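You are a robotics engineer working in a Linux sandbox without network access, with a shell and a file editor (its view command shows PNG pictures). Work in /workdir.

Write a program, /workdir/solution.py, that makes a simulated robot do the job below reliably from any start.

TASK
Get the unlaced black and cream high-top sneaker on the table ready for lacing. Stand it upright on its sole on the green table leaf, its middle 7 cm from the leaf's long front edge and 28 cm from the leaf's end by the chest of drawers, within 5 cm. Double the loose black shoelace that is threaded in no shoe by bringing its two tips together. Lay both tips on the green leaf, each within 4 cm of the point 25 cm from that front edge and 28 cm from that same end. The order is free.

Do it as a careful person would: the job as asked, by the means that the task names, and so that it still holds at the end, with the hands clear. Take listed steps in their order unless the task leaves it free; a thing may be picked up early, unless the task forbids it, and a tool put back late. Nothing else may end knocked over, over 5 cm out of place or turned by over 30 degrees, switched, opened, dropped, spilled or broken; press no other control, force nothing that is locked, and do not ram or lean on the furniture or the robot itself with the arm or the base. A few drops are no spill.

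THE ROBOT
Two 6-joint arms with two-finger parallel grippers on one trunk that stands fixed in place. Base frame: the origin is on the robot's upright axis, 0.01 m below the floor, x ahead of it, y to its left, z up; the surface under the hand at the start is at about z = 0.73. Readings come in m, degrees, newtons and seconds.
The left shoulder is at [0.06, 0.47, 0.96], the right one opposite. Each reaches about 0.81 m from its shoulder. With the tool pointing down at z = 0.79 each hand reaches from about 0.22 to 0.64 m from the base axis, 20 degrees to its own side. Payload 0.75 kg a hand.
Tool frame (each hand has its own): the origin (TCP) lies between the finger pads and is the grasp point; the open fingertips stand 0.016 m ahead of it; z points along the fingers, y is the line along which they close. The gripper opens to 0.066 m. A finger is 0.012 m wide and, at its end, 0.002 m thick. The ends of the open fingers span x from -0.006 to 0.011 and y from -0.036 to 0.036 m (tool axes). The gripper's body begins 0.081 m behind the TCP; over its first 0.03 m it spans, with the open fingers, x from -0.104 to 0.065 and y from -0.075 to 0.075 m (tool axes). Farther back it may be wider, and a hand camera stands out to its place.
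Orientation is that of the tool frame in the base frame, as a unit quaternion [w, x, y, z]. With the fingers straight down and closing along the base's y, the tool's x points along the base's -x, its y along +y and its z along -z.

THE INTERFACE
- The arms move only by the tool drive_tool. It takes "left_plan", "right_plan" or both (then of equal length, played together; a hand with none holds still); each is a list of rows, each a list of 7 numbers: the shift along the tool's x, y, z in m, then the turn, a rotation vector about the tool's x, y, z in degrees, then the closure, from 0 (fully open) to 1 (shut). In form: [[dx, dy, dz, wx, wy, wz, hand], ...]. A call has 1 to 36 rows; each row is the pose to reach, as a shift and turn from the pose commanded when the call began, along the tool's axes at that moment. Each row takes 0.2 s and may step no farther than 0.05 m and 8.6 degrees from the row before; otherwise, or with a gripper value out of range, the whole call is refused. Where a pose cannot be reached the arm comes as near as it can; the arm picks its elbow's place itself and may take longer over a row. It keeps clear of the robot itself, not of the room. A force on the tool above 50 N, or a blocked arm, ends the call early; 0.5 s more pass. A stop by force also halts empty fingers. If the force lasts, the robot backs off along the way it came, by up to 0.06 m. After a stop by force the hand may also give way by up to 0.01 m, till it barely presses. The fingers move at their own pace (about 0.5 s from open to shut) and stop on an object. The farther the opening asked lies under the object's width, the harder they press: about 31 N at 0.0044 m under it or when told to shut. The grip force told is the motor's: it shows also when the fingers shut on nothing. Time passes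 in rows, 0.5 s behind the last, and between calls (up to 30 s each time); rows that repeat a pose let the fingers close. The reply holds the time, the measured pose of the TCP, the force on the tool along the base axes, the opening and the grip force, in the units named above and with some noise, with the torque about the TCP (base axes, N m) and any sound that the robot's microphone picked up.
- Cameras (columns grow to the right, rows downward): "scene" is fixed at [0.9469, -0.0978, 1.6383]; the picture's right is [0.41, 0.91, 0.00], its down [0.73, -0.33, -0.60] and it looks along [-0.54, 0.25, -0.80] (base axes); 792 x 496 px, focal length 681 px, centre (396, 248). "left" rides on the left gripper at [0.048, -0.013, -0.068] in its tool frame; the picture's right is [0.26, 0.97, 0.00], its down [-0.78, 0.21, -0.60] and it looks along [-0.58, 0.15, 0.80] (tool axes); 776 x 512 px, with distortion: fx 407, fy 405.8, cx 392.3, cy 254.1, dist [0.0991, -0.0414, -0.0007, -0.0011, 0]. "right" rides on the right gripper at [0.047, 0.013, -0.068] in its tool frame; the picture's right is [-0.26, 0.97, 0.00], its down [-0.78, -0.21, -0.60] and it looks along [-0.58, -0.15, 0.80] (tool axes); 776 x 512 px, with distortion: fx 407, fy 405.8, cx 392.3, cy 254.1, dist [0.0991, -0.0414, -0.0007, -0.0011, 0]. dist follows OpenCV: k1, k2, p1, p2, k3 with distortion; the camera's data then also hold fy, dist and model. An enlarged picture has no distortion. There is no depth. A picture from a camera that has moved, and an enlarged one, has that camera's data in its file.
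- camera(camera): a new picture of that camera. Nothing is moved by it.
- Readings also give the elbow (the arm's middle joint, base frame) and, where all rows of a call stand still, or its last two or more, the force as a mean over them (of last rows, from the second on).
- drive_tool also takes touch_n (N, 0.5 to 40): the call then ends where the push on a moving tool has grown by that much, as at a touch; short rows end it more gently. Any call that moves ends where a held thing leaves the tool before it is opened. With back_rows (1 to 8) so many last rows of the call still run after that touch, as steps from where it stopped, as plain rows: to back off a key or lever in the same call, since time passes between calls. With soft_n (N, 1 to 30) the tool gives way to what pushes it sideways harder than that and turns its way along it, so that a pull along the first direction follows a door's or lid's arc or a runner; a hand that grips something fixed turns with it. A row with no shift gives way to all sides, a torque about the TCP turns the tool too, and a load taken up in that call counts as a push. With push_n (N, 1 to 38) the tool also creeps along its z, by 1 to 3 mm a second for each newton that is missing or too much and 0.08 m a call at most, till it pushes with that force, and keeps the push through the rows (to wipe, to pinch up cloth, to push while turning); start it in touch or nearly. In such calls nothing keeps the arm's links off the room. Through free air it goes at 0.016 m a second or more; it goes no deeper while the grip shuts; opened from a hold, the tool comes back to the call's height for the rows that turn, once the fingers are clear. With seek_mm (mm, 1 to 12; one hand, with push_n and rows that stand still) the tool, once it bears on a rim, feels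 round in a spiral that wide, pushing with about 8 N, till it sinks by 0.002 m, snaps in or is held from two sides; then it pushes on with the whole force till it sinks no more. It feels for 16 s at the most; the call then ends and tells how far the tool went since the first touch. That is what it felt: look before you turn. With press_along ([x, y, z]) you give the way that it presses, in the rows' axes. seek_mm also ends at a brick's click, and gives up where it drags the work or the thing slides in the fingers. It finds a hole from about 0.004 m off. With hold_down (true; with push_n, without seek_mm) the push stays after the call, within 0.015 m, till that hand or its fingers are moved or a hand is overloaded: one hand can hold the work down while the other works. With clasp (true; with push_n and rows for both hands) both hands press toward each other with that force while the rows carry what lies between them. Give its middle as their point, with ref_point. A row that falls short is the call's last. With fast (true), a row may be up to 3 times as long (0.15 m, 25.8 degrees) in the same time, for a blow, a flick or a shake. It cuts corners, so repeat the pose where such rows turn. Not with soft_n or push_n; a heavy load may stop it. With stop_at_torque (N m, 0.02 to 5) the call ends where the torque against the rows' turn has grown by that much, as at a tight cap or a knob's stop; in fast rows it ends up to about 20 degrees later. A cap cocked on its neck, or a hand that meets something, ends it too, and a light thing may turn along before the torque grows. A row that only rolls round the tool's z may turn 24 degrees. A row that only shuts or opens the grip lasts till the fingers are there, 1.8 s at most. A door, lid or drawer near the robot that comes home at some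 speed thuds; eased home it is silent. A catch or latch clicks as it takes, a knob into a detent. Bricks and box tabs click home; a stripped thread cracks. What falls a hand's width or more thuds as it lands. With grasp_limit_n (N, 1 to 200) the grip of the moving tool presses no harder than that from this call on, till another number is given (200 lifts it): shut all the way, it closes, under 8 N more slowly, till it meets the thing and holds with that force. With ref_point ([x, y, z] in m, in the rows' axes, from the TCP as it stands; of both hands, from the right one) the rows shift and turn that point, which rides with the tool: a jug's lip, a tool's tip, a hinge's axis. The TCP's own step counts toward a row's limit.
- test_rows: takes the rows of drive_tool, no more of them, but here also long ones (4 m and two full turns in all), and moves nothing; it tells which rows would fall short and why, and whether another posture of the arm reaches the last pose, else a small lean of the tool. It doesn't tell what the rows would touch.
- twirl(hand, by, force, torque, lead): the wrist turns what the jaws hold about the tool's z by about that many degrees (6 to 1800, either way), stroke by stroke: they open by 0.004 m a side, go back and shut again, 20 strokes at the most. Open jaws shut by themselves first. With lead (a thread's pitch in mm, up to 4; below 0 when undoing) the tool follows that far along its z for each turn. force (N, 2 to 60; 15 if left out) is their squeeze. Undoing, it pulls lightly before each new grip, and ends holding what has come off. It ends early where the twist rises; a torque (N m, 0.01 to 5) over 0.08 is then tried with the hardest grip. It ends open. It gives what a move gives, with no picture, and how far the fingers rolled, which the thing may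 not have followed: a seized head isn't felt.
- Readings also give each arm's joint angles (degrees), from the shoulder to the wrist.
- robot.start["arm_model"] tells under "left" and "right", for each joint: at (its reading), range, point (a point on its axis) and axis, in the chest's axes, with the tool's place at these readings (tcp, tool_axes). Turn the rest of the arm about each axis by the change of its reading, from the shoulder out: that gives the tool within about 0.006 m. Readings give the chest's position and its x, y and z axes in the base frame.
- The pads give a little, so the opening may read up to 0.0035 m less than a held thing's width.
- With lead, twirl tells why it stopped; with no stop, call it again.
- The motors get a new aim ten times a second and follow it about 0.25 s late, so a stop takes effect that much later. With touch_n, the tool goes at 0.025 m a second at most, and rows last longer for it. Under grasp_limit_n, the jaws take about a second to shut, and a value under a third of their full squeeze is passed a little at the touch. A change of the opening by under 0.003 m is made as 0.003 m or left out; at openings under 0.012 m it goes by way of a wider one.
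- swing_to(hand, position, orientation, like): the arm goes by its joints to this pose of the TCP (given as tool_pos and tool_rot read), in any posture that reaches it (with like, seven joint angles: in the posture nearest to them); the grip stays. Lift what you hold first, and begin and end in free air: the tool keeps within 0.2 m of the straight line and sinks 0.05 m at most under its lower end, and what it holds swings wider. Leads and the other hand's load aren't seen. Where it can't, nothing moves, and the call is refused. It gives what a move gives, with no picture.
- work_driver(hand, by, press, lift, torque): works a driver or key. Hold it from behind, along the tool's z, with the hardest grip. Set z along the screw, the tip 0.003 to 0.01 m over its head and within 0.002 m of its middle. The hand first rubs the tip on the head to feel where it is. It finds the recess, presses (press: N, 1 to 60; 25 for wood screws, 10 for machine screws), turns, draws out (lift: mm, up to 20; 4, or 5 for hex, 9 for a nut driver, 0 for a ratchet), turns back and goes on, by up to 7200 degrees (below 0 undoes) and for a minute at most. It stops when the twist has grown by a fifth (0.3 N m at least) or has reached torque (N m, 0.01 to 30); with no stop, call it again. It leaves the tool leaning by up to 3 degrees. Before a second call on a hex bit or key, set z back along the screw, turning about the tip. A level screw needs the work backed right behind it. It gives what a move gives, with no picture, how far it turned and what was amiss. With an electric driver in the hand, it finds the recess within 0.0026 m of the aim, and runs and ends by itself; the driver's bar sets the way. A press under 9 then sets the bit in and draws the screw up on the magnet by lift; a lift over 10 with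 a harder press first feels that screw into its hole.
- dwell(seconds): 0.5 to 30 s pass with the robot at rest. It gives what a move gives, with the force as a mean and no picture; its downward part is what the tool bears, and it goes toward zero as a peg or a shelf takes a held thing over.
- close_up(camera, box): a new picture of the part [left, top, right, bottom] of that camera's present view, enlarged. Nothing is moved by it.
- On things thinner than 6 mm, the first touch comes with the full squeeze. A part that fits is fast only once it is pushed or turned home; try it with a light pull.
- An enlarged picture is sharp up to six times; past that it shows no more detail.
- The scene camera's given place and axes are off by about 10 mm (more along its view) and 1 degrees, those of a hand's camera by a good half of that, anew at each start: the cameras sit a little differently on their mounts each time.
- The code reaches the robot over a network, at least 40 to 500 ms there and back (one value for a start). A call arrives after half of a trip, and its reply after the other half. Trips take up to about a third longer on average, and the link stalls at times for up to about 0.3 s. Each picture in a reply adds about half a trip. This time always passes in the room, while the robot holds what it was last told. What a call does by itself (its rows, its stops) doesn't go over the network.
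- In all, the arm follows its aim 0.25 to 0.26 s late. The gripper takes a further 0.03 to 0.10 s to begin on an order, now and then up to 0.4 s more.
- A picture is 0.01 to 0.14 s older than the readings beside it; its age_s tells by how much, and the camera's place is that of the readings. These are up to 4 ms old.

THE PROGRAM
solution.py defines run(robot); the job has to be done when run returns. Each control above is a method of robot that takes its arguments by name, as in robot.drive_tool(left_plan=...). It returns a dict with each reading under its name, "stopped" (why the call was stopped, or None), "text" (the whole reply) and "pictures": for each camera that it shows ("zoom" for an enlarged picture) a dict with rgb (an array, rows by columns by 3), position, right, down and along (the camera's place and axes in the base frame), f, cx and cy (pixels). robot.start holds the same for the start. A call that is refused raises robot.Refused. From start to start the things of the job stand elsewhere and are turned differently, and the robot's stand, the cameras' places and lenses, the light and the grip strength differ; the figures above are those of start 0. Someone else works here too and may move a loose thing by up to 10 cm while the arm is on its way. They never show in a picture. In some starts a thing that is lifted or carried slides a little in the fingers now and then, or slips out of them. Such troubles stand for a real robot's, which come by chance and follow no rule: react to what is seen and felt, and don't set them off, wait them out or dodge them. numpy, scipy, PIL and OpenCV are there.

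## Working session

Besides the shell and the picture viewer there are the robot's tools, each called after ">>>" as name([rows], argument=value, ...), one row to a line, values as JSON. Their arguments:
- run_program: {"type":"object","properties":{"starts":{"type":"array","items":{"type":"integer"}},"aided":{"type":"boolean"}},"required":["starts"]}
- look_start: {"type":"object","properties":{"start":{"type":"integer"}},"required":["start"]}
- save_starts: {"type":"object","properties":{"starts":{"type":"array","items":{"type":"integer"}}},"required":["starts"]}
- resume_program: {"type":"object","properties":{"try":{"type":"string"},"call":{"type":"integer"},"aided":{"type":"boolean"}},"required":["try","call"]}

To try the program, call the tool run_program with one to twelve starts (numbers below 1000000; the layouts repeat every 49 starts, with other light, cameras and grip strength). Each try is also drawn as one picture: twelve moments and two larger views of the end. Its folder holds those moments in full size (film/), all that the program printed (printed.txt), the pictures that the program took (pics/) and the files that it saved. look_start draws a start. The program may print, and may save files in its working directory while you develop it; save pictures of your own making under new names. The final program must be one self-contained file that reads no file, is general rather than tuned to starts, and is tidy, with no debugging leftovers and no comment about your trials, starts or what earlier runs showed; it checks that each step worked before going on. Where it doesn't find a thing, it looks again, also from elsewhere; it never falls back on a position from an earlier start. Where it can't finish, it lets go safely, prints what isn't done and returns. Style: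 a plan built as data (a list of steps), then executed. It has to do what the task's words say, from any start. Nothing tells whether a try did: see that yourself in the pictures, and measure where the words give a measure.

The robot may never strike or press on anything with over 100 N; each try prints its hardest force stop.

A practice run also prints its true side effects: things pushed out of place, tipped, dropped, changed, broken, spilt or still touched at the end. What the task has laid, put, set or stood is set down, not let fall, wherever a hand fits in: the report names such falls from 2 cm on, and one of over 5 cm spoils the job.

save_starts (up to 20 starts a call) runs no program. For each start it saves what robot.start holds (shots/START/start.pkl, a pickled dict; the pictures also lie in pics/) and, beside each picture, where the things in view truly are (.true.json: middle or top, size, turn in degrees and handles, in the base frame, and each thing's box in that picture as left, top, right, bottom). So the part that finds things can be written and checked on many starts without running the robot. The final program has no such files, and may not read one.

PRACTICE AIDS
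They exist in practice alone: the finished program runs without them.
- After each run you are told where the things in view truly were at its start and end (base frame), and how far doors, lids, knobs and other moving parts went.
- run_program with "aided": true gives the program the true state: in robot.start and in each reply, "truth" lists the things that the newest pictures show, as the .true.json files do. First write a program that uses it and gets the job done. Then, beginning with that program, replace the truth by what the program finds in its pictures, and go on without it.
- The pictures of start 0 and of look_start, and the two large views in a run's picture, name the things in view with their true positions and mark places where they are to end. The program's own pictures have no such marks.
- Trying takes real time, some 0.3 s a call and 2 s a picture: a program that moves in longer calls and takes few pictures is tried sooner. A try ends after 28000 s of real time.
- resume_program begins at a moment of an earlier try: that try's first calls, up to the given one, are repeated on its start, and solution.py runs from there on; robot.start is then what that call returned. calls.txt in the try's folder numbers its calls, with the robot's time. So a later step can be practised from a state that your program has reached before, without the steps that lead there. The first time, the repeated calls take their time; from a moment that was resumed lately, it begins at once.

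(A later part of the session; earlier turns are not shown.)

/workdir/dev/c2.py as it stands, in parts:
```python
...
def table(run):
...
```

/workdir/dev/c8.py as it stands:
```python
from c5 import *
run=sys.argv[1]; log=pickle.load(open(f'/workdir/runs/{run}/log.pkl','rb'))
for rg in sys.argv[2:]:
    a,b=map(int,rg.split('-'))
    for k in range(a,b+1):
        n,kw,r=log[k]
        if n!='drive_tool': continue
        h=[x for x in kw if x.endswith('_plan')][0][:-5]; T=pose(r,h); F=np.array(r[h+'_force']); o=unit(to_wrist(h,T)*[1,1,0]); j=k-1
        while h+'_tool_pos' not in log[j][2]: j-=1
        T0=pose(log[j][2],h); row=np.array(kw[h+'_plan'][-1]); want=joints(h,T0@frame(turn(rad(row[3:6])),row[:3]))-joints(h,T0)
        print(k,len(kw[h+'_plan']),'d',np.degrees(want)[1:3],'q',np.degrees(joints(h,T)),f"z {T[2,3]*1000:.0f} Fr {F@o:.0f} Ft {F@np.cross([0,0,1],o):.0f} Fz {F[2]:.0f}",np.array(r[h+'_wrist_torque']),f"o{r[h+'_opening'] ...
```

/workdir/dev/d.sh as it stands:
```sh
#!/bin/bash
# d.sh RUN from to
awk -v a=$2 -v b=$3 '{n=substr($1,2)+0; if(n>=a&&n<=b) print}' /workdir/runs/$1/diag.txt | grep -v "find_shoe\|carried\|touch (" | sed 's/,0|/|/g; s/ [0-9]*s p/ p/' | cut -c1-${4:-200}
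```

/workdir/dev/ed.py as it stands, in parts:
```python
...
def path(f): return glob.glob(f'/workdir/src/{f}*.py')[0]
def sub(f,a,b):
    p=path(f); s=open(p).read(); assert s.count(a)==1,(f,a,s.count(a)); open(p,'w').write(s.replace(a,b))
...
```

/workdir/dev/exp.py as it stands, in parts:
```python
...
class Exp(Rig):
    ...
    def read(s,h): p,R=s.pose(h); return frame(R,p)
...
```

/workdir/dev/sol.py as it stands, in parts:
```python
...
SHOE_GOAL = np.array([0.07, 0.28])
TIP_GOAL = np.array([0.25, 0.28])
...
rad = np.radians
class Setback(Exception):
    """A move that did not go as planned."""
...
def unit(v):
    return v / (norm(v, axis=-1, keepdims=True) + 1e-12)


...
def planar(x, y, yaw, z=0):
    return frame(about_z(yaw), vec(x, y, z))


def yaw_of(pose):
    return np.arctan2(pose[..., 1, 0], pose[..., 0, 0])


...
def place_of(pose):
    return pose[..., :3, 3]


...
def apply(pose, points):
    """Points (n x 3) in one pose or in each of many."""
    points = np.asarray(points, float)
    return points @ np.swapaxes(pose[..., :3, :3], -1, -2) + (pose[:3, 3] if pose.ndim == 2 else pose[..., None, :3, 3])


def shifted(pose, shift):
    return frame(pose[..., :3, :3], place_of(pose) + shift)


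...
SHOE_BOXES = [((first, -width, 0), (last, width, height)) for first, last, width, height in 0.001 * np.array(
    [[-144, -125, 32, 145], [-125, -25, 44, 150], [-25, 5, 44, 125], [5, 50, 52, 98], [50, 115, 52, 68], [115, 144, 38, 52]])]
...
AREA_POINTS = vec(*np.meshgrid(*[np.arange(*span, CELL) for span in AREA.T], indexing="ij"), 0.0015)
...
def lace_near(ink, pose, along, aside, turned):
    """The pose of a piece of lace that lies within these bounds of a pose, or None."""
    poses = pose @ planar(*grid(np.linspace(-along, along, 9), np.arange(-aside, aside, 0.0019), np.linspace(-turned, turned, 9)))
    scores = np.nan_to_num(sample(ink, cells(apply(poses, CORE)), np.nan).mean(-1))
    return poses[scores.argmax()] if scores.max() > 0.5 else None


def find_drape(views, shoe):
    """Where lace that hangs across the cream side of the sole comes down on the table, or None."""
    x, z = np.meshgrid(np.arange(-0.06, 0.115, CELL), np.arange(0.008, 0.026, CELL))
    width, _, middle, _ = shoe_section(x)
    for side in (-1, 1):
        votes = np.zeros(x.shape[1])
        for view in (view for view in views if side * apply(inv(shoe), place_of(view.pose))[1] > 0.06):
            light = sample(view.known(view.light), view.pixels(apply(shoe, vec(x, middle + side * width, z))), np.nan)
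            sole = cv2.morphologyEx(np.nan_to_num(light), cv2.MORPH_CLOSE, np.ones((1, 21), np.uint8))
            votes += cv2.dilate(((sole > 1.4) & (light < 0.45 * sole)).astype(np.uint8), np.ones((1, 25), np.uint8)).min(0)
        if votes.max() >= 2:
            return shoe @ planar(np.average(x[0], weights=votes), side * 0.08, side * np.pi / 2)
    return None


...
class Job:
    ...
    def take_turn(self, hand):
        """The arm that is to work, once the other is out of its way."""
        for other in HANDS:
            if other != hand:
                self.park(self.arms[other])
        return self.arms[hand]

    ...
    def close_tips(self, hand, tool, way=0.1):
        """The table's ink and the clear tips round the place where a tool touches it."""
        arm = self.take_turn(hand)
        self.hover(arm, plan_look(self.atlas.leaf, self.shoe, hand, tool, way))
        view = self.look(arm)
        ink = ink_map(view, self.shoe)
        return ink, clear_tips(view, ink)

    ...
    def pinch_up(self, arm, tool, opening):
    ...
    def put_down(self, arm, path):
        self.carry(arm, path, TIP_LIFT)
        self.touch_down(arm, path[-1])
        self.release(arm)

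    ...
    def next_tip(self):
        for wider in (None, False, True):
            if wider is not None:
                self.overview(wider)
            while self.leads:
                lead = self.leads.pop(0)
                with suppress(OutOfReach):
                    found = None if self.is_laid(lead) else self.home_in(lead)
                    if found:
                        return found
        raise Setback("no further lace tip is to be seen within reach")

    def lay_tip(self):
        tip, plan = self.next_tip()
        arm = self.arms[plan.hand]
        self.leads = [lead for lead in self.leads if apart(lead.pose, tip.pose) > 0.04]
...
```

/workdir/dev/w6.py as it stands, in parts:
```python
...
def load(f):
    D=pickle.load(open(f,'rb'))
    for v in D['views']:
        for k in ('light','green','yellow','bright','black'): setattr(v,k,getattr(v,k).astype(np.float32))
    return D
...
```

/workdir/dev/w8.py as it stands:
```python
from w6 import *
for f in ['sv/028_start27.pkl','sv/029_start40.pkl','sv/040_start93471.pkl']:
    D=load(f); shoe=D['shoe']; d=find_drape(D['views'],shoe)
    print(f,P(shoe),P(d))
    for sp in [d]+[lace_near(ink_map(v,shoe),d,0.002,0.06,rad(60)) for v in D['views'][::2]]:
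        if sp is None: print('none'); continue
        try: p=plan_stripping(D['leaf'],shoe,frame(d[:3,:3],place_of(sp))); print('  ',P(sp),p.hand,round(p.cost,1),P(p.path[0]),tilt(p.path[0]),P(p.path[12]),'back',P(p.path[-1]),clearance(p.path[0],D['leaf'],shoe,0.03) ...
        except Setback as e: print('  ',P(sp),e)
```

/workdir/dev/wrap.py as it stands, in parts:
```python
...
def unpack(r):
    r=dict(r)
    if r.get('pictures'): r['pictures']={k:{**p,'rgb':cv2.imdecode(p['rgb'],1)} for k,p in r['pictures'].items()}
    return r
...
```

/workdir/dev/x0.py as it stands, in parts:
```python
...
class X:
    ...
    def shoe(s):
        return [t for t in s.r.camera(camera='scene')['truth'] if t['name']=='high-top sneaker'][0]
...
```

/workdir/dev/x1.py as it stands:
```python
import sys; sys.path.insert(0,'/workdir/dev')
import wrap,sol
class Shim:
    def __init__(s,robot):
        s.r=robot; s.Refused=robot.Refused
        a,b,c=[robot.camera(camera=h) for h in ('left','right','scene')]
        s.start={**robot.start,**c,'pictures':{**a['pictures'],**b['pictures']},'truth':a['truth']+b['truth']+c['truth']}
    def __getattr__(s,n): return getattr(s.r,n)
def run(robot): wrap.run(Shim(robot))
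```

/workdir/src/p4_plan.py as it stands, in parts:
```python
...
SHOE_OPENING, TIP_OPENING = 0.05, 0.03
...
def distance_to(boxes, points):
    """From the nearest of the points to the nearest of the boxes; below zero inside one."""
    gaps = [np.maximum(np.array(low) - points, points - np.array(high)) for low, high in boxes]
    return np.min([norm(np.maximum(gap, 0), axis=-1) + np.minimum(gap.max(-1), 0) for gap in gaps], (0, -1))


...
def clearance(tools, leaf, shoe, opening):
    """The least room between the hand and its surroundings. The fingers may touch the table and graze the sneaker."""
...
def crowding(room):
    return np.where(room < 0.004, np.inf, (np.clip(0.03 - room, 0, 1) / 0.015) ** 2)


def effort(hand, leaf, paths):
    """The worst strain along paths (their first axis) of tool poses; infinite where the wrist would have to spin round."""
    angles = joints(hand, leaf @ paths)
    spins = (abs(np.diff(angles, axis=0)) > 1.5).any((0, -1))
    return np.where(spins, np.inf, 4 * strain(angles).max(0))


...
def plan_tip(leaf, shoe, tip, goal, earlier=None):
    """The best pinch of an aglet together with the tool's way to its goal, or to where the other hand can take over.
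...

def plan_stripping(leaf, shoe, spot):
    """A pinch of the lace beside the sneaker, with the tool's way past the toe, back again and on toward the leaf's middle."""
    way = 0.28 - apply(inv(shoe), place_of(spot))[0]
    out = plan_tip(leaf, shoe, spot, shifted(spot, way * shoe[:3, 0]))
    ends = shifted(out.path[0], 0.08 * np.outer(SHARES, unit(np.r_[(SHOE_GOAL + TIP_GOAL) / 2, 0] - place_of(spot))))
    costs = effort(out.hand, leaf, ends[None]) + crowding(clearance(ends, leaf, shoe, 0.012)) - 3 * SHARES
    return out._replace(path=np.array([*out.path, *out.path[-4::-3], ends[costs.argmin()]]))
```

View /workdir/dev/out/a.png

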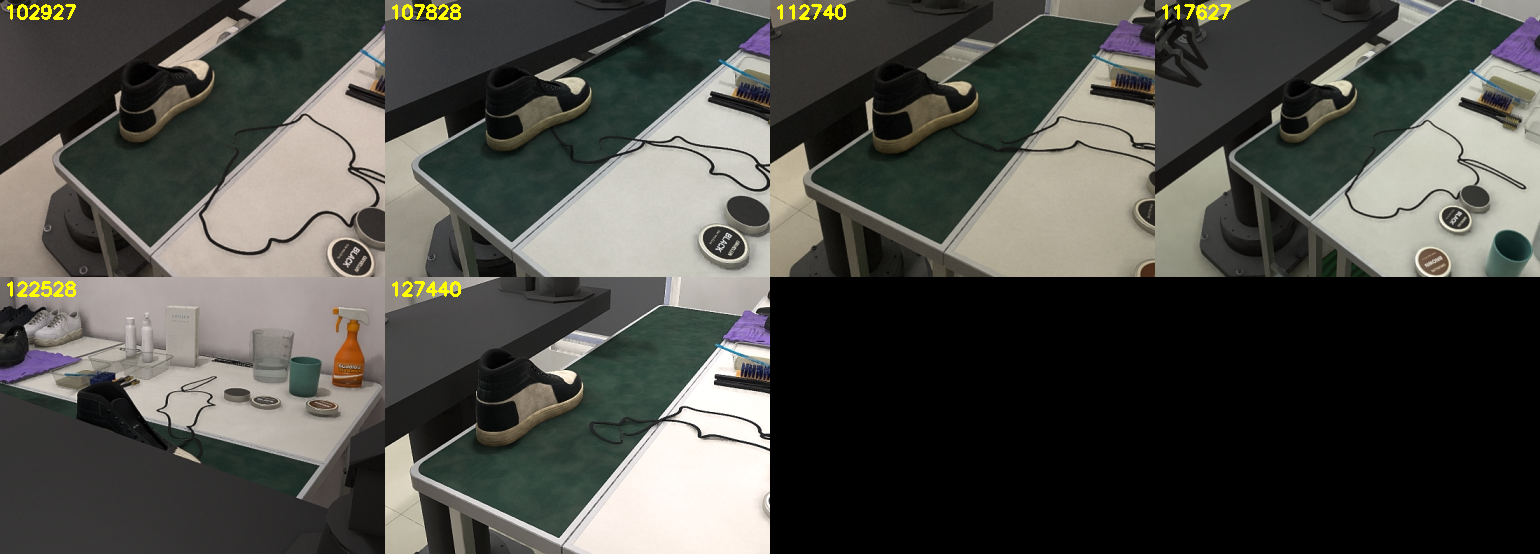

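```bash
cd /workdir/dev; export OMP_NUM_THREADS=1; for r in 107828 112740 127440; do ./d.sh 042_start$r 20 175 200 | grep "stock\|peek" | sed 's/shoe.*) true (\(.*\) leads.*true/\1 tips/'; grep "peek carried" ../runs/042_start$r/diag.txt; done;  ./d.sh 042_start127440 190 345 170 | grep -v "plan_tip\|peek"; python3 - <<'E'
import cv2,numpy as np,pickle
from wrap import unpack
rows=[]
for s,a in ((112740,5),(127440,5)):
    L=pickle.load(open(f'/workdir/runs/042_start{s}/log.pkl','rb'))
    P=[unpack(r)['pictures'][kw['camera']]['rgb'] for n,kw,r in L if n=='camera' and kw['camera']=='left' and r['pictures']['left']['position'][2]>1.15]
    rows.append(np.hstack([cv2.resize(i,(480,317),interpolation=cv2.INTER_AREA) for i in P[2:7:2]]))
cv2.imwrite('out/a.png',np.vstack(rows)[...,::-1])
E
```

```text
[83 p10] stock 384,214,76|103)t0 tips (251,475,2|-51)t4 (102,265,2|-127)t3
[95 p12]    peek pinch (389,211,76|102)t0 o23.8
[97 p12]    peek flex (404,211,96|96)t4 o21.2
[112 p12]    peek flex (241,378,81|117)t6 o20.5
[127 p16] stock 236,374,78|107)t1 tips (95,267,2|-114)t3
[139 p18]    peek pinch (235,373,78|106)t2 o10.8
[155 283s p18]    peek carried (94,275,97|86)t5 o10.1
[65 p9] stock 388,197,75|91)t0 tips (230,381,1|28)t4 (173,317,1|-23)t3
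[78 p11]    peek pinch (388,194,76|87)t1 o24.2
[79 p11]    peek flex (395,199,98|86)t3 o22.6
[94 p11]    peek flex (152,391,80|113)t5 o22.1
[111 p15] stock 149,394,77|107)t1 tips (230,381,1|28)t4
[122 p17]    peek pinch (146,392,77|105)t1 o14.0
[160 p21] stock 88,273,77|81)t2 tips (230,381,1|28)t4
[138 295s p17]    peek carried (81,272,90|81)t9 o12.1
[67 p9] stock 388,197,75|91)t0 tips (230,381,1|30)t4 (311,310,1|11)t4
[80 p11]    peek pinch (387,195,79|89)t2 o22.1
[82 p11]    peek flex (394,195,103|88)t3 o21.1
[97 p11]    peek flex (157,392,82|114)t8 o19.5
[113 p15] stock 165,396,75|113)t0 tips (233,386,1|31)t4 (311,310,1|11)t4
[125 p17]    peek pinch (164,395,76|112)t1 o11.8
[159 p21] stock 70,262,75|85)t0 tips (233,386,1|31)t4 (311,310,1|11)t4
[141 295s p17]    peek carried (72,274,88|85)t5 o11.5
[199 p23]   tips (246,297|135)0.84/20 true (245,299,2|132)t6 (311,310,1|10)t4
[199 p23] sorted goal (250,289|157) laid (246,297|135) leads
[209 p27] stock shoe (69,260|84) true (70,262,75|85)t0 leads (244,299|130)1.4 true (245,299,2|132)t6 (311,310,1|10)t4
[218 p31] stock shoe (69,260|84) true (70,262,75|85)t0 leads (244,299|132)1.6 true (245,299,2|132)t6 (311,310,1|10)t4
[246 p39] stock shoe (69,261|84) true (70,262,75|85)t0 leads (247,294|132)3.4 (293,218|-98)0.4 true (245,299,2|132)t6 (311,310,1|10)t4
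[248 p40]   tips (245,301|133)0.74/29 true (245,299,2|132)t6 (311,310,1|10)t4
[250 p41]   tips (245,301|132)0.67/44 (294,220|-98)0.31/5 true (245,299,2|132)t6 (311,310,1|10)t4
[260 p41] grip right 0.0016 (295,225,16|-98) [17. 14.  6.]
[284 p42]   tips (293,322|-180)0.84/36 true (245,362,1|96)t10 (292,321,1|178)t179
[284 p42] sorted goal (250,276|-177) laid (250,276|-177) leads (293,322|-180)
[294 p46] stock shoe (70,260|84) true (70,262,75|85)t0 leads (245,360|95)1.7 (293,321|179)0.9 true (245,362,1|96)t10 (292,321,1|178)t179
[297 p47]   tips (293,321|180)0.85/50 (246,360|99)0.80/43 true (245,362,1|96)t10 (292,321,1|178)t179
[306 p47] grip SETBACK the left hand was stopped: stopped in row 2 (left hand): the force on 
[306 p47] PRINT lay the other tip beside it: the left hand was stopped: stopped in row 2 (left hand): the force on the tool pa
[319 p51] stock shoe (69,260|84) true (70,262,75|85)t0 leads (245,360|96)1.5 (296,319|-180)1.0 true (245,362,1|96)t10 (293,319,1|-180)t175
[323 p52]   tips (293,319|-180)0.83/12 (245,362|96)0.75/24 true (245,362,1|96)t10 (293,319,1|-180)t175
[333 p52] grip left 0.0016 (296,319,18|-178) [-12.  13.   7.]
```

View /workdir/dev/out/a.png

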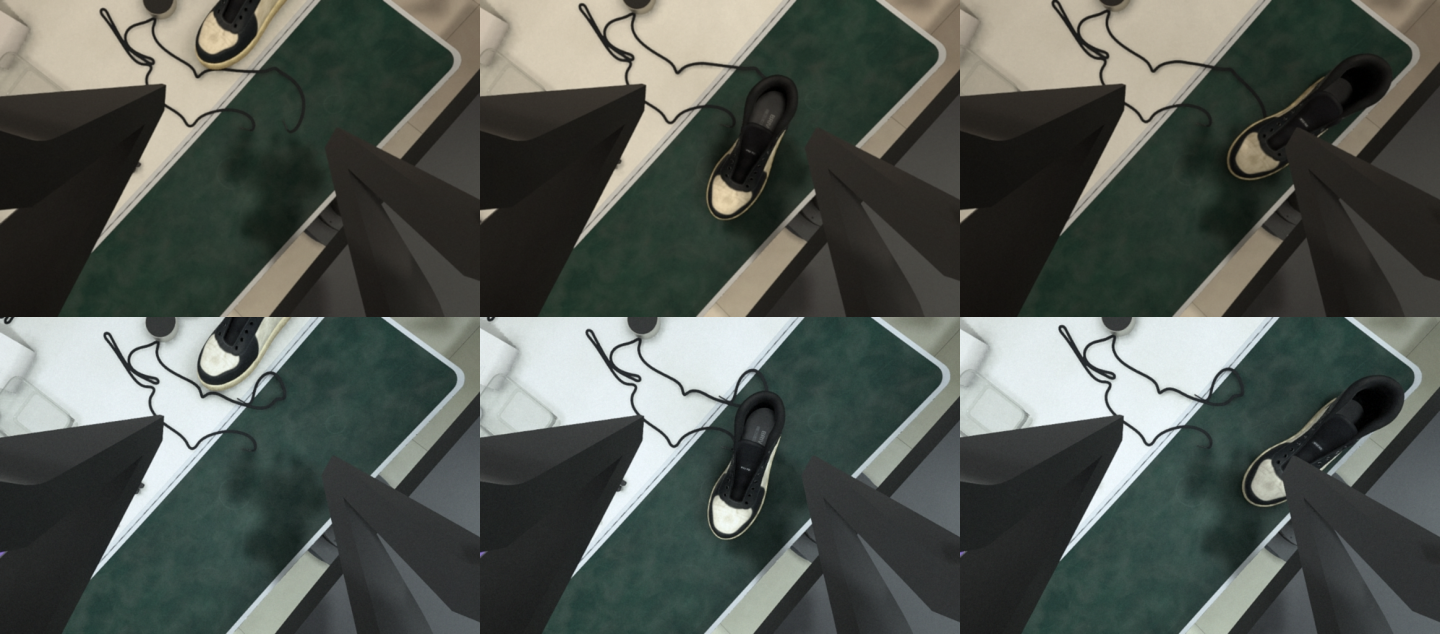

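```bash
cd /workdir/dev; export OMP_NUM_THREADS=1; awk '$1>=298 && $1<=309' ../runs/042_start127440/moves.txt; python3 c8.py 042_start127440 302-306; awk '$1>=19 && $1<=29' ../runs/042_start107828/moves.txt; python3 - <<'E'
import pickle,glob,numpy as np
F=[]
for f in sorted(glob.glob('/workdir/runs/0[34]*/log.pkl')):
    L=pickle.load(open(f,'rb'))
    for i,(n,kw,r) in enumerate(L):
        for h in ('left','right'):
            p=kw.get(h+'_plan')
            if p and len(p)==3 and not np.any(np.array(p)[:,:6]) and p[0][6]==1 and r[h+'_tool_pos'][2]<0.78:
                F.append([np.linalg.norm(L[j][2][h+'_force']) for j in (i-2,i-1,i)])
F=np.array(F); print(len(F),np.percentile(F,[10,50,90,99,100],axis=0).round())
E
```

```text
299 l err [-1.  1. -1.] F 7 z 77 elb 41 o29.8 travel
300 l err [-1. -0.  0.] F 4 z 43 elb 42 o29.8 reach
301 l err [ 0. -0.  0.] F 28 z 31 elb 41 o29.8 touch_down
302 l err [-0. -1. -1.] F 17 z 22 elb 41 o29.8 touch_down
303 l err [ 1. -1.  2.] F 6 z 19 elb 41 o29.8 touch_down
304 l err [ 1. -1.  5.] F 32 z 19 elb 41 o30.1 touch_down
308 l err [-1.  0. -4.] F 9 z 66 elb 41 o9.9 withdraw
302 2 d [0.8 0.8] q [-46.1  72.4  41.    6.2  51.6 -50.1] z 741 Fr -16 Ft 0 Fz 5 [-0.2 -0.1 -0. ] o29.8  
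303 1 d [ 0.5 -0.2] q [-46.1  72.6  41.3   6.6  50.8 -50.6] z 738 Fr 0 Ft -0 Fz 6 [0.3 0.3 0. ] o29.8  
304 1 d [ 0.6 -0.9] q [-46.1  72.8  40.9   6.4  51.1 -50.4] z 738 Fr -31 Ft 0 Fz 9 [-0.1 -0.3 -0. ] o30.1  
305 1 d [-0.5  0. ] q [-46.   72.8  40.7   6.1  51.2 -50.1] z 738 Fr -33 Ft -1 Fz 8 [-0.2 -0.3  0. ] o30.1  
306 3 d [0. 0.] q [-45.9  72.9  40.3   6.1  51.5 -49.9] z 739 Fr -11 Ft -0 Fz -1 [-0.3 -0.3 -0.1] o0.0 in row 2  e force on the too
19 l err [-1.  3. -0.] F 5 z 77 elb 49 o50.0 travel
20 l err [ 3. -0.  1.] F 25 z 44 elb 46 o50.0 reach
21 l err [ 1. -1.  0.] F 17 z 43 elb 46 o50.0 reach
22 l err [-2.  1. -4.] F 16 z 26 elb 47 o50.0 touch_down
23 l err [ 1. -1.  5.] F 29 z 26 elb 46 o50.0 touch_down
24 l err [ 1. -2.  5.] F 23 z 26 elb 46 o50.0 touch_down
25 l err [ 1. -2.  5.] F 18 z 26 elb 46 o50.8 touch_down
26 l err [ 1. -2.  5.] F 17 z 26 elb 46 o50.4 touch_down
29 l err [1. 1. 2.] F 34 z 19 elb 45 o0.0 touch_down
130 [[17. 13. 11.]
 [25. 19. 17.]
 [36. 32. 25.]
 [42. 36. 27.]
 [48. 37. 28.]]
```

```bash
cd /workdir/dev; export OMP_NUM_THREADS=1; PYTHONPATH=. python3 - <<'E'
from ed import *
s=open('/workdir/src/p4_plan.py').read()
a=s.index('def plan_stripping')
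s=s[:a]+'''def plan_stripping(leaf, shoe, spot):
    """A pinch of the lace beside the sneaker, with the tool's way past the toe and back until it is well over the table."""
    way = 0.28 - apply(inv(shoe), place_of(spot))[0]
    out = plan_tip(leaf, shoe, spot, shifted(spot, way * shoe[:3, 0]))
    inward = unit(np.r_[(SHOE_GOAL + TIP_GOAL) / 2, 0] - place_of(spot))
    back = np.concatenate([out.path[-3::-2], shifted(out.path[0], np.outer([0.02, 0.04, 0.06, 0.08], inward))])
    costs = effort(out.hand, leaf, back[None]) + crowding(clearance(back, leaf, shoe, 0.012))
    costs += 0.5 * np.arange(len(back)) + (np.maximum(0.18 - back[:, 1, 3], 0) / 0.025) ** 2
    return out._replace(path=np.concatenate([out.path, back[:costs.argmin() + 1]]))


'''
open('/workdir/src/p4_plan.py','w').write(s)
sub('p3','''def find_drape(''','''def foremost_piece(lace, shoe, laid):
    """The piece of lace nearest to the front edge that is clear of the sneaker, the seam and the tips already laid, or None."""
    spots = AREA_POINTS[lace > 0.5][::5]
    spots = spots[(spots[:, 0] > 0.06) & (spots[:, 1] > 0.03) & (abs(spots[:, 0] - 0.3) < 0.17) & (abs(spots[:, 0] - 0.3) > 0.012)]
    spots = spots[distance_to(SHOE_BOXES, apply(inv(shoe), spots)[:, None]) > 0.04]
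    for tip in laid:
        spots = spots[norm(spots[:, None] - tip.course, axis=-1).min(1) > 0.022]
    pieces = (lace_near(lace, planar(x, y, 0), 0.002, 0.004, rad(80)) for x, y, _ in spots[np.argsort(spots[:, 0])])
    return next((piece for piece in pieces if piece is not None), None)


def find_drape(''')
sub('p3','(spots[:, 0] > 0.06) & (spots[:, 1] > 0.03) & (abs(spots[:, 0] - 0.3) < 0.17)','(abs(spots[:, 0] - 0.27) < 0.17) & (spots[:, 1] > 0.03)')
sub('p6','''        raise Setback("no further lace tip is to be seen within reach")

    def lay_tip(self):
        tip, plan = self.next_tip()
''','''        return None, None

    def draw_out(self):
        """A tip that does not show lies under the sneaker or in a loop, so the foremost piece of lace is drawn aside."""
        def plan_from(piece):
            side = 1 if any(tip.course[-1, 1] < piece[1, 3] for tip in self.laid) else -1
            return plan_tip(self.atlas.leaf, self.shoe, piece, planar(0.28, TIP_GOAL[1] + 0.17 * side, yaw_of(piece)))

        self.checked.clear()
        piece = None if self.shoe is None else foremost_piece(self.lace, self.shoe, self.laid)
        if piece is not None:
            plan = plan_from(piece)
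            piece = lace_near(self.close_tips(plan.hand, plan.path[0])[0], piece, 0.002, 0.015, rad(30))
        if piece is None:
            raise Setback("no further lace tip is to be seen within reach")
        plan = plan_from(piece)
        self.pinch_up(self.take_turn(plan.hand), plan.path[0], TIP_OPENING)
        self.put_down(self.arms[plan.hand], plan.path)

    def lay_tip(self):
        tip, plan = self.next_tip()
        if tip is None:
            return self.draw_out()
''')
E
python3 build.py; python3 w8.py; cat > ../solution.py <<'E'
import sys; sys.path.insert(0,'/workdir/dev')
from x1 import run
E
grep -m3 -n "stock" ../runs/042_start112740/diag.txt | cut -c1-30;  grep "stock\|sorted" ../runs/042_start112740/diag.txt | sed -n 4,7p | cut -c1-30; grep "stock\|sorted" ../runs/042_start107828/diag.txt | sed -n 4,7p | cut -c1-30; wc -l ../runs/042_start112740/calls.txt
```

```text
sv/028_start27.pkl (359,204,0|-72) (306,107,0|-162)
   (306,107,0|-162) right 6.5 (304,106,18|-162) 24 (361,-84,16|-139) back (253,167,18|-162) 0.017
   (309,103,0|-147) right 6.7 (307,102,18|-162) 24 (363,-84,16|-139) back (269,148,18|-162) 0.017
   (309,97,0|-162) right 6.5 (307,96,18|-162) 24 (361,-84,16|-139) back (257,158,18|-162) 0.017
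sv/029_start40.pkl (390,199,0|91) (310,238,0|-179)
   (310,238,0|-179) left 6.9 (305,242,17|151) 40 (310,478,16|-179) back (309,438,16|176) 0.022
   (308,210,0|-134) left 14.8 (305,217,17|163) 42 (308,477,16|-179) back (308,434,16|177) 0.013
   (308,214,0|-134) left 12.2 (304,220,17|157) 41 (308,477,16|-179) back (307,434,16|177) 0.018
sv/040_start93471.pkl (384,211,0|103) (301,211,0|-167)
   (301,211,0|-167) left 6.3 (296,214,17|163) 40 (246,466,16|-167) back (254,424,16|-171) 0.02
   (310,185,0|-122) left 11.0 (304,190,17|169) 41 (246,467,17|-166) back (256,421,17|-171) 0.016
   (306,184,0|-107) left 10.5 (301,189,17|169) 41 (244,466,16|-167) back (254,420,16|-171) 0.016
2:[14 32s p4] stock shoe (391,
11:[65 146s p9] stock shoe (39
22:[111 246s p15] stock shoe (
[160 333s p21] stock shoe (86,
[200 413s p23] sorted goal (25
[210 436s p27] stock shoe (86,
[219 460s p31] stock shoe (87,
[177 317s p22] stock shoe (98,
[215 379s p24] sorted goal (25
[225 401s p28] stock shoe (98,
[234 422s p32] stock shoe (98,
480 ../runs/042_start112740/calls.txt
```

```bash
cd /workdir; ls; cat solution.py | head -20; wc -l src/*.py dev/sol.py; cat dev/x1.py; cat dev/stub.py
```

```text
dev
pics
runs
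shots
solution.py
src
start0
import sys; sys.path.insert(0,'/workdir/dev')
from x1 import run
   208 src/p0_head.py
   245 src/p1_pics.py
   113 src/p2_things.py
   220 src/p3_lace.py
   253 src/p4_plan.py
    97 src/p5_arm.py
   446 src/p6_job.py
  1582 dev/sol.py
  3164 total
import sys; sys.path.insert(0,'/workdir/dev')
import wrap,sol
class Shim:
    def __init__(s,robot):
        s.r=robot; s.Refused=robot.Refused
        a,b,c=[robot.camera(camera=h) for h in ('left','right','scene')]
        s.start={**robot.start,**c,'pictures':{**a['pictures'],**b['pictures']},'truth':a['truth']+b['truth']+c['truth']}
    def __getattr__(s,n): return getattr(s.r,n)
def run(robot): wrap.run(Shim(robot))
import sys; sys.path.insert(0,'/workdir/dev')
from wrap import run
```

```bash
cd /workdir; cat src/p6_job.py
```

```text
# ---------------------------------------------------------------- the job

PARK = ((0.33, -0.36, 1.15), -135, 35, 25)
OUTLOOKS = [[((0.36, -0.13, 1.17), -115, 38, 45), ((0.42, -0.08, 1.17), -115, 52, 45)],
            [((0.42, -0.26, 1.13), -150, 30, 25), ((0.3, -0.15, 1.15), 0, 0, 0)],
            [((0.46, -0.16, 1.05), -80, 35, 50), ((0.44, -0.3, 1.05), -170, 20, 20)]]


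class Job:
    def __init__(self, robot):
        self.arms = {hand: Arm(robot, hand) for hand in HANDS}
        self.atlas = self.shoe = self.drape = self.released = None
        self.lace = np.zeros(AREA_POINTS.shape[:2], np.float32)
        self.leads, self.laid, self.pinches, self.checked = [], [], [], set()
        self.strength = SHOULDER_STRENGTH
        self.other_outlooks = cycle(OUTLOOKS[1:])

    # ---- moves

    def tool(self, arm):
        return self.atlas.true(arm.hand, arm.reading)

    def travel(self, arm, reading):
        """Through free air to a pose (base frame), no higher than it takes to stay clear of everything."""
        leaf = self.atlas.leaf if self.atlas else planar(0, 0, 0, 0.73)
        for height in (0, 0.08, 0.14, 0.2, 0.26) if self.shoe is not None else (0.28,):
            ends = np.array([within_reach(arm.hand, raised(pose, max(leaf[2, 3] + height - pose[2, 3], 0)))
                             for pose in (arm.reading, reading)])
            first, last = joints(arm.hand, ends)
            way = tool_at(arm.hand, np.linspace(first, last, 2 + int(abs(last - first).max() / rad(12))))
            tools = inv(leaf) @ way
            room = np.minimum(clearance(tools, leaf, self.shoe, arm.opening), tools[:, 2, 3] - FINGERTIP)
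            if room.min() > min(0.04, room[0] - 0.003, room[-1] - 0.003):
                break
        arm.drive([*way, reading], rest=2)

    def park(self, arm):
        if apart(arm.reading, perch(arm.hand, *PARK)) > 0.04:
            self.travel(arm, perch(arm.hand, *PARK))

    def take_turn(self, hand):
        """The arm that is to work, once the other is out of its way."""
        for other in HANDS:
            if other != hand:
                self.park(self.arms[other])
        return self.arms[hand]

    def hover(self, arm, tool):
        self.travel(arm, within_reach(arm.hand, self.atlas.reading(arm.hand, tool)))

    def reach(self, arm, tool, pace=GENTLE, slack=0.003, tries=3):
        """Straight to a pose, with corrections until the arm has got there."""
        reading = self.atlas.reading(arm.hand, tool)
        for _ in range(tries):
            arm.drive([reading], pace)
            if apart(arm.reading, reading) < slack:
                break

    def touch_down(self, arm, tool):
        """Sink step by step to a pose and on from there, until something bears the hand so that it stays behind.
        The last step is then taken back."""
        aim, behind, free_force = self.atlas.reading(arm.hand, tool), 0, 12
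        while aim[2, 3] - arm.reading[2, 3] < 0.025:
            before, step = arm.reading[2, 3], np.clip(0.6 * (arm.reading[2, 3] - aim[2, 3]), 0.005, 0.012)
            lower = raised(aim, before - step - aim[2, 3])
            arm.drive([lower], SLOW)
            sunk = before - arm.reading[2, 3]
            behind, free_force = (behind + step - sunk, free_force) if sunk < 0.6 * step else (0, arm.force[2])
            if arm.force[2] - free_force > 12 or behind > (0.007 if arm.reading[2, 3] - aim[2, 3] < 0.008 else 0.018):
                return arm.command([lower, arm.reading], SLOW)
        raise Setback("the table was not felt")

    def withdraw(self, arm, way, along):
        """Rise by a way, a share of it along the fingers and the rest straight up."""
        for _ in range(2):
            start = arm.reading
            arm.drive([within_reach(arm.hand, raised(backed(start, along * way), (1 - along) * way))], GENTLE)
            way -= apart(start, arm.reading)
            if way < 0.02:
                break

    def release(self, arm):
        """Open and rise clear. A collar may cling to a finger, so there the hand opens once more before it has risen far."""
        in_collar = self.tool(arm)[2, 3] > 0.08
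        for wider, way, along in ((0.03, 0.018, 1), (0.012, 0.072, 0.65)) if in_collar else ((0.01, 0.05, 0),):
            arm.grip(arm.opening + wider)
            self.withdraw(arm, way, along)
        arm.grip(OPEN)

    def advance(self, arm, tool):
        """Slide the fingers past the collar's rim to a pose, giving up if one of them lands on it."""
        self.reach(arm, backed(tool, 0.05), slack=0.005, tries=2)
        friction = max(arm.push(), 5)
        for way in (0.035, 0.021, 0.009, 0):
            for most in (0.025, 0.012):
                self.reach(arm, backed(tool, way), SLOW, tries=1)
                lag = apart(self.tool(arm), backed(tool, way))
                if lag < 0.0065:
                    break
                if lag > most or arm.push() > friction + 9:
                    raise Setback("a finger landed on the sneaker")

    def convey(self, arm, reading, pace, width):
        """One stretch of the way with a thing of some width. If it slides, the hand goes back so as not to drag it over."""
        before = arm.reading
        arm.drive([reading], pace)
        if arm.opening < min(0.0005, arm.grip_width - 0.0007):
            raise Setback("it slipped out of the fingers")
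        if abs(arm.opening - width) > 0.0037:
            arm.drive(blend(arm.reading, before, [0.7]), pace)
            raise Setback("it slid in the fingers")

    def carry(self, arm, path, lift):
        """Lift what is pinched a little and take it along the path.
        The lift comes from the shoulder alone, which so takes up the load before the way begins."""
        outward = unit(to_wrist(arm.hand, arm.reading))
        top = shifted(arm.reading, lift * (np.array([0, 0, 1]) - outward[2] * outward))
        for _ in range(3):
            if top[2, 3] - arm.reading[2, 3] > 0.2 * lift:
                arm.drive([top], SLOW)
        width = arm.opening
        for tool in raised(path[1:], lift):
            stretched = joints(arm.hand, arm.reading)[2] < rad(62)
            self.convey(arm, self.atlas.reading(arm.hand, tool), SLOW if stretched else GENTLE, width)

    def swing(self, arm, by):
        """Lift the sneaker, take it round the shoulder and set it down, with the arm stretched out all the while."""
        arm.flex(arm.grip_height + SHOE_LIFT, SHOE_WEIGHT)
        width = arm.opening
        for azimuth in arm.azimuth() + by * SHARES[1:]:
            self.convey(arm, swung(arm.reading, SHOULDER[arm.hand], azimuth - arm.azimuth()), GENTLE, width)
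        arm.flex(arm.grip_height - 0.003, 0)

    def let_go(self):
        """After a setback: set down whatever is held, open, and rise clear of it."""
        for arm in self.arms.values():
            with suppress(Setback):
                if arm.closure == 1 and arm.opening > 0.0007:
                    self.touch_down(arm, raised(self.tool(arm), arm.grip_height - arm.reading[2, 3]))
            with suppress(Setback):
                if arm.closure:
                    self.release(arm)

    # ---- looks

    def look(self, arm):
        picture, reading = arm.picture()
        view = View(picture, arm.mount, arm.opening)
        view.pose = self.atlas.learn_borders(Atlas.locator(arm.hand, reading), arm.mount, *border_rays(view))() @ arm.mount
        return view

    def outlooks(self, wider):
        """Each arm in turn at its places high over the table; a wider search looks from elsewhere as well."""
        places = OUTLOOKS[0] + (next(self.other_outlooks) if wider else [])
        for hand in sorted(HANDS, key=lambda hand: -apart(self.arms[hand].reading, perch(hand, *PARK))):
            arm = self.take_turn(hand)
            for place in places:
                self.travel(arm, perch(hand, *place))
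                yield arm

    def take_stock(self, views):
        """Find the sneaker, the lace and whatever may be a tip of it in views from high up."""
        search = partial(find_shoe, views, np.arange(0.04, 0.56, 0.02), np.arange(0, 0.52, 0.02), rad(np.arange(0, 360, 15)))
        shoe, fit, seen = search()
        if fit < 0.65:
            shoe, fit, seen = max((shoe, fit, seen), *map(search, ON_ITS_SIDE), key=lambda found: found[1] * found[2])
        self.shoe = shoe if fit > (0.55 if upright(shoe) else 0.42) and seen > 0.05 else None
        self.drape = None if self.shoe is None or not upright(shoe) else find_drape(views, shoe)
        inks = [ink_map(view, self.shoe) for view in views]
        self.lace = (np.sum([strands(ink) > 0.5 for ink in inks], 0) > 0).astype(np.float32)
        found = sorted((tip for ink in inks for tip in find_tips(ink)), key=lambda tip: -tip.score)
        leads = []
        while found:
            near = [tip for tip in found if apart(tip.pose, found[0].pose) < 0.04]
            found = [tip for tip in found if apart(tip.pose, near[0].pose) >= 0.04]
            leads.append(near[0]._replace(score=sum(tip.score * min(len(tip.course) / 12, 1) for tip in near)))
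        self.leads = sorted((tip for tip in leads if tip.score > 0.2), key=lambda tip: -tip.score)[:4]

    def overview(self, wider=False):
        self.take_stock([self.look(arm) for arm in self.outlooks(wider)])
        self.checked.add("sneaker")

    def survey(self):
        """Find the leaf, and learn from it how the cameras and the joints are off."""
        for arm in self.arms.values():
            arm.drive([within_reach(arm.hand, raised(arm.reading, max(1.08 - arm.reading[2, 3], 0)))])
        for wider in (False, True):
            shots = [(arm, *arm.picture()) for arm in self.outlooks(wider)]
            for arm in self.arms.values():
                arm.mount = fit_mount([arm.first_picture] + [picture for who, picture, _ in shots if who is arm], arm.given_mount)
            views = [View(picture, arm.mount) for arm, picture, _ in shots]
            borders = [border_rays(view) for view in views]
            leaf = rough_leaf([reading @ arm.mount for arm, _, reading in shots], borders)
            if leaf is not None:
                break
        else:
            raise Setback("the green leaf is not in sight")
        self.atlas = Atlas(leaf)
        tools = [self.atlas.learn_borders(Atlas.locator(arm.hand, reading), arm.mount, *rays)
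                 for (arm, _, reading), rays in zip(shots, borders)]
        for view, tool, (arm, _, _) in zip(views, tools, shots):
            view.pose = tool() @ arm.mount
        self.take_stock(views)

    def check_shoe(self, arm):
        """Look at the sneaker from close by, since it may have been moved. Gives how far its collar is from where it was."""
        x, y, yaw = *self.shoe[:2, 3], yaw_of(self.shoe)
        shoe, fit, seen = find_shoe([self.look(arm)], x + np.linspace(-0.03, 0.03, 7), y + np.linspace(-0.03, 0.03, 7),
                                    yaw + rad(np.linspace(-15, 15, 7)), expected=self.shoe)
        moved = apart(shoe @ COLLAR, self.shoe @ COLLAR)
        if fit < 0.6 or seen < 0.03 or moved > 0.03:
            self.shoe = None
            raise Setback("the sneaker is not where it was")
        self.shoe = shoe
        return moved

    def close_tips(self, hand, tool, way=0.1):
        """The table's ink and the clear tips round the place where a tool touches it."""
        arm = self.take_turn(hand)
        self.hover(arm, plan_look(self.atlas.leaf, self.shoe, hand, tool, way))
        view = self.look(arm)
        ink = ink_map(view, self.shoe)
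        return ink, clear_tips(view, ink)

    # ---- the sneaker

    def stand_shoe(self):
        self.checked.clear()
        for wider in (False, True):
            if self.shoe is None:
                self.overview(wider)
        if self.shoe is None:
            raise Setback("the sneaker is not to be seen on the table")
        if not upright(self.shoe):
            self.right_shoe()
        elif not self.shoe_stands():
            self.move_shoe()

    def right_shoe(self):
        plan = plan_righting(self.atlas.leaf, self.shoe)
        arm = self.take_turn(plan.hand)
        self.hover(arm, backed(plan.path[0], 0.08))
        self.shoe = None
        arm.grip(0)
        self.advance(arm, plan.path[0])
        for tool in plan.path[1:]:
            self.reach(arm, tool, SLOW, slack=0.006, tries=2)
            if apart(self.tool(arm), tool) > 0.015:
                raise Setback("the sneaker does not roll upright")
        self.withdraw(arm, 0.09, 0.65)
        arm.grip(OPEN)
        self.overview()

    def move_shoe(self):
        for _ in range(2):
            plan = plan_shoe(self.atlas.leaf, self.shoe, self.lace, self.strength, self.pinches)
            self.pinches.append(plan.path[0])
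            arm, grip = self.take_turn(plan.hand), inv(self.shoe) @ plan.path[0]
            self.hover(arm, lookout(plan.path[0], 0.14))
            if self.check_shoe(arm) < 0.015:
                break
        self.reach(arm, backed(self.shoe @ grip, 0.07), slack=0.01)
        self.check_shoe(arm)
        arm.grip(SHOE_OPENING)
        pinch, self.shoe = self.shoe @ grip, None
        self.advance(arm, pinch)
        arm.grip(0)
        if not 0.005 < arm.opening < 0.038:
            raise Setback("the collar is not between the fingers")
        if plan.swing:
            self.swing(arm, plan.swing)
        else:
            pinch = self.tool(arm)
            try:
                self.carry(arm, plan.path, SHOE_LIFT)
            except Setback:
                self.strength -= 0.5 * (arm.opening > 0.004)
                raise
            self.touch_down(arm, raised(plan.path[-1], pinch[2, 3] - plan.path[-1, 2, 3]))
        self.release(arm)
        self.overview()

    def check_stand(self):
        nearest = self.leads[:1]
        self.overview()
        self.leads = nearest + self.leads

    def shoe_stands(self):
        shoe = self.shoe
        return shoe is not None and upright(shoe) and norm(shoe[:2, 3] - SHOE_GOAL) < 0.04 and shoe[0, 3] > 0.052

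    # ---- the lace

    def pinch_up(self, arm, tool, opening):
        arm.grip(opening)
        self.hover(arm, raised(tool, 0.06))
        self.reach(arm, raised(tool, 0.025))
        self.touch_down(arm, tool)
        self.atlas.learn(Atlas.locator(arm.hand, arm.reading),
                         lambda pose: np.array([apply(pose, finger_points(opening))[:, 2].min() / 0.002]))
        arm.grip(0)

    def put_down(self, arm, path):
        self.carry(arm, path, TIP_LIFT)
        self.touch_down(arm, path[-1])
        self.release(arm)

    def free_shoe(self):
        plan = plan_stripping(self.atlas.leaf, self.shoe, self.drape)
        lace = lace_near(self.close_tips(plan.hand, plan.path[0])[0], self.drape, 0.002, 0.06, rad(60))
        if lace is not None:
            plan = plan_stripping(self.atlas.leaf, self.shoe, shifted(self.drape, 0.4 * (place_of(lace) - place_of(self.drape))))
            arm = self.take_turn(plan.hand)
            self.pinch_up(arm, plan.path[0], 0.05)
            self.put_down(arm, plan.path)
        self.overview()

    def is_laid(self, tip):
        return any(apart(tip.pose, other.pose) < 0.01 for other in self.laid)

    def plan_for(self, tip, earlier=None):
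        """A tip that has sprung back from where it was let go is taken about that much beyond its goal."""
        goal = goal_for(tip, self.laid).pose
        if self.released and apart(tip.pose, self.released.pose) < 0.09:
            goal = shifted(goal, 0.8 * (place_of(self.released.pose) - place_of(tip.pose)))
        return plan_tip(self.atlas.leaf, self.shoe, tip.pose, goal, earlier)

    def loose_tips(self, plan, way):
        return [tip for tip in self.close_tips(plan.hand, plan.path[0], way)[1] if not self.is_laid(tip)]

    def home_in(self, tip):
        """Bring a hand over what may be a tip until it lies as expected. Gives it and the plan for it, or None if it is no tip."""
        for way in (0.1, 0.1, 0.1, 0.05, 0.05):
            plan = self.plan_for(tip)
            seen = self.loose_tips(plan, way) or self.loose_tips(plan, 0.16)
            if not seen:
                return None
            tip = min(seen, key=lambda other: apart(other.pose, tip.pose) - 0.1 * other.score)
            better = self.plan_for(tip, plan)
            if better.hand == plan.hand and alike(better.path[0], plan.path[0]):
                return tip, better
        return None

    def next_tip(self):
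        for wider in (None, False, True):
            if wider is not None:
                self.overview(wider)
            while self.leads:
                lead = self.leads.pop(0)
                with suppress(OutOfReach):
                    found = None if self.is_laid(lead) else self.home_in(lead)
                    if found:
                        return found
        return None, None

    def draw_out(self):
        """A tip that does not show lies under the sneaker or in a loop, so the foremost piece of lace is drawn aside."""
        def plan_from(piece):
            side = 1 if any(tip.course[-1, 1] < piece[1, 3] for tip in self.laid) else -1
            return plan_tip(self.atlas.leaf, self.shoe, piece, planar(0.28, TIP_GOAL[1] + 0.17 * side, yaw_of(piece)))

        self.checked.clear()
        piece = None if self.shoe is None else foremost_piece(self.lace, self.shoe, self.laid)
        if piece is not None:
            plan = plan_from(piece)
            piece = lace_near(self.close_tips(plan.hand, plan.path[0])[0], piece, 0.002, 0.015, rad(30))
        if piece is None:
            raise Setback("no further lace tip is to be seen within reach")
        plan = plan_from(piece)
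        self.pinch_up(self.take_turn(plan.hand), plan.path[0], TIP_OPENING)
        self.put_down(self.arms[plan.hand], plan.path)

    def lay_tip(self):
        tip, plan = self.next_tip()
        if tip is None:
            return self.draw_out()
        arm = self.arms[plan.hand]
        self.leads = [lead for lead in self.leads if apart(lead.pose, tip.pose) > 0.04]
        self.checked.clear()
        if off_goal(tip) < 0.022 and all(apart(tip.pose, other.pose) < 0.027 for other in self.laid):
            return self.laid.append(tip)
        self.leads.insert(0, tip)
        self.pinch_up(arm, plan.path[0], TIP_OPENING)
        if not 0.0007 < arm.opening < 0.005:
            raise Setback("the aglet is not between the fingers")
        self.leads.pop(0)
        self.put_down(arm, plan.path)
        expected = self.laid + [moved_to(tip, place_of(plan.path[-1] @ inv(plan.path[0]) @ tip.pose)[:2])]
        self.sort_tips(plan, expected)
        self.released = expected[-1] if len(self.laid) < len(expected) else None

    def sort_tips(self, plan, expected):
        """See which of the tips at the end of a way may stay; the others are to be moved. Tips that touch show no free ends."""
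        ink, seen = self.close_tips(plan.hand, plan.path[-1])
        unseen = list(expected)
        for tip in seen[:len(expected)]:
            unseen.pop(np.argmin([norm(tip.course[:5] - other.course[:5]) for other in unseen]))
        tips = seen + [tip for tip in unseen if lace_near(ink, tip.pose, 0.008, 0.008, rad(40)) is not None]
        tips.sort(key=off_goal)
        self.laid = [tip for tip in tips[:2] if off_goal(tip) < 0.027 and apart(tip.pose, tips[0].pose) < 0.032]
        self.leads = [tip for tip in seen if not self.is_laid(tip)] + self.leads
        self.checked.add("tips")

    def check_tips(self):
        self.sort_tips(plan_tip(self.atlas.leaf, self.shoe, self.laid[0].pose, self.laid[0].pose), self.laid)

    # ---- the end

    def clear_hands(self):
        for arm in self.arms.values():
            self.park(arm)

    def hands_clear(self):
        return all(apart(arm.reading, perch(hand, *PARK)) < 0.05 for hand, arm in self.arms.items())


Step = namedtuple("Step", "name act done tries vital", defaults=[True])
PLAN = [
    Step("find the green leaf", Job.survey, lambda job: job.atlas is not None, 2),
    Step("draw the lace off the sneaker", Job.free_shoe, lambda job: job.drape is None or bool(job.laid), 3, vital=False),
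    Step("stand the sneaker at its place", Job.stand_shoe, Job.shoe_stands, 8),
    Step("see that the lace has not dragged it off", Job.check_stand, lambda job: "sneaker" in job.checked, 16),
    Step("lay one lace tip at its place", Job.lay_tip, lambda job: len(job.laid) >= 1, 7),
    Step("lay the other tip beside it", Job.lay_tip, lambda job: len(job.laid) == 2, 7),
    Step("see that both tips lie there", Job.check_tips, lambda job: "tips" in job.checked, 4),
    Step("take the hands clear", Job.clear_hands, Job.hands_clear, 3),
]


def run(robot):
    """Always work on the first step that does not hold, so that what has come undone is done again."""
    job, tried = Job(robot), Counter()
    while True:
        step = next((step for step in PLAN if not step.done(job) and (step.vital or tried[step.name] < step.tries)), None)
        if step is None or tried[step.name] == step.tries:
            break
        tried[step.name] += 1
        try:
            step.act(job)
        except Setback as setback:
            print(f"{step.name}: {setback}")
            job.let_go()
    with suppress(Setback):
        job.clear_hands()
    undone = [step.name for step in PLAN if not step.done(job)]
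    print("Not done: " + "; ".join(undone) if undone else "Done.")
```

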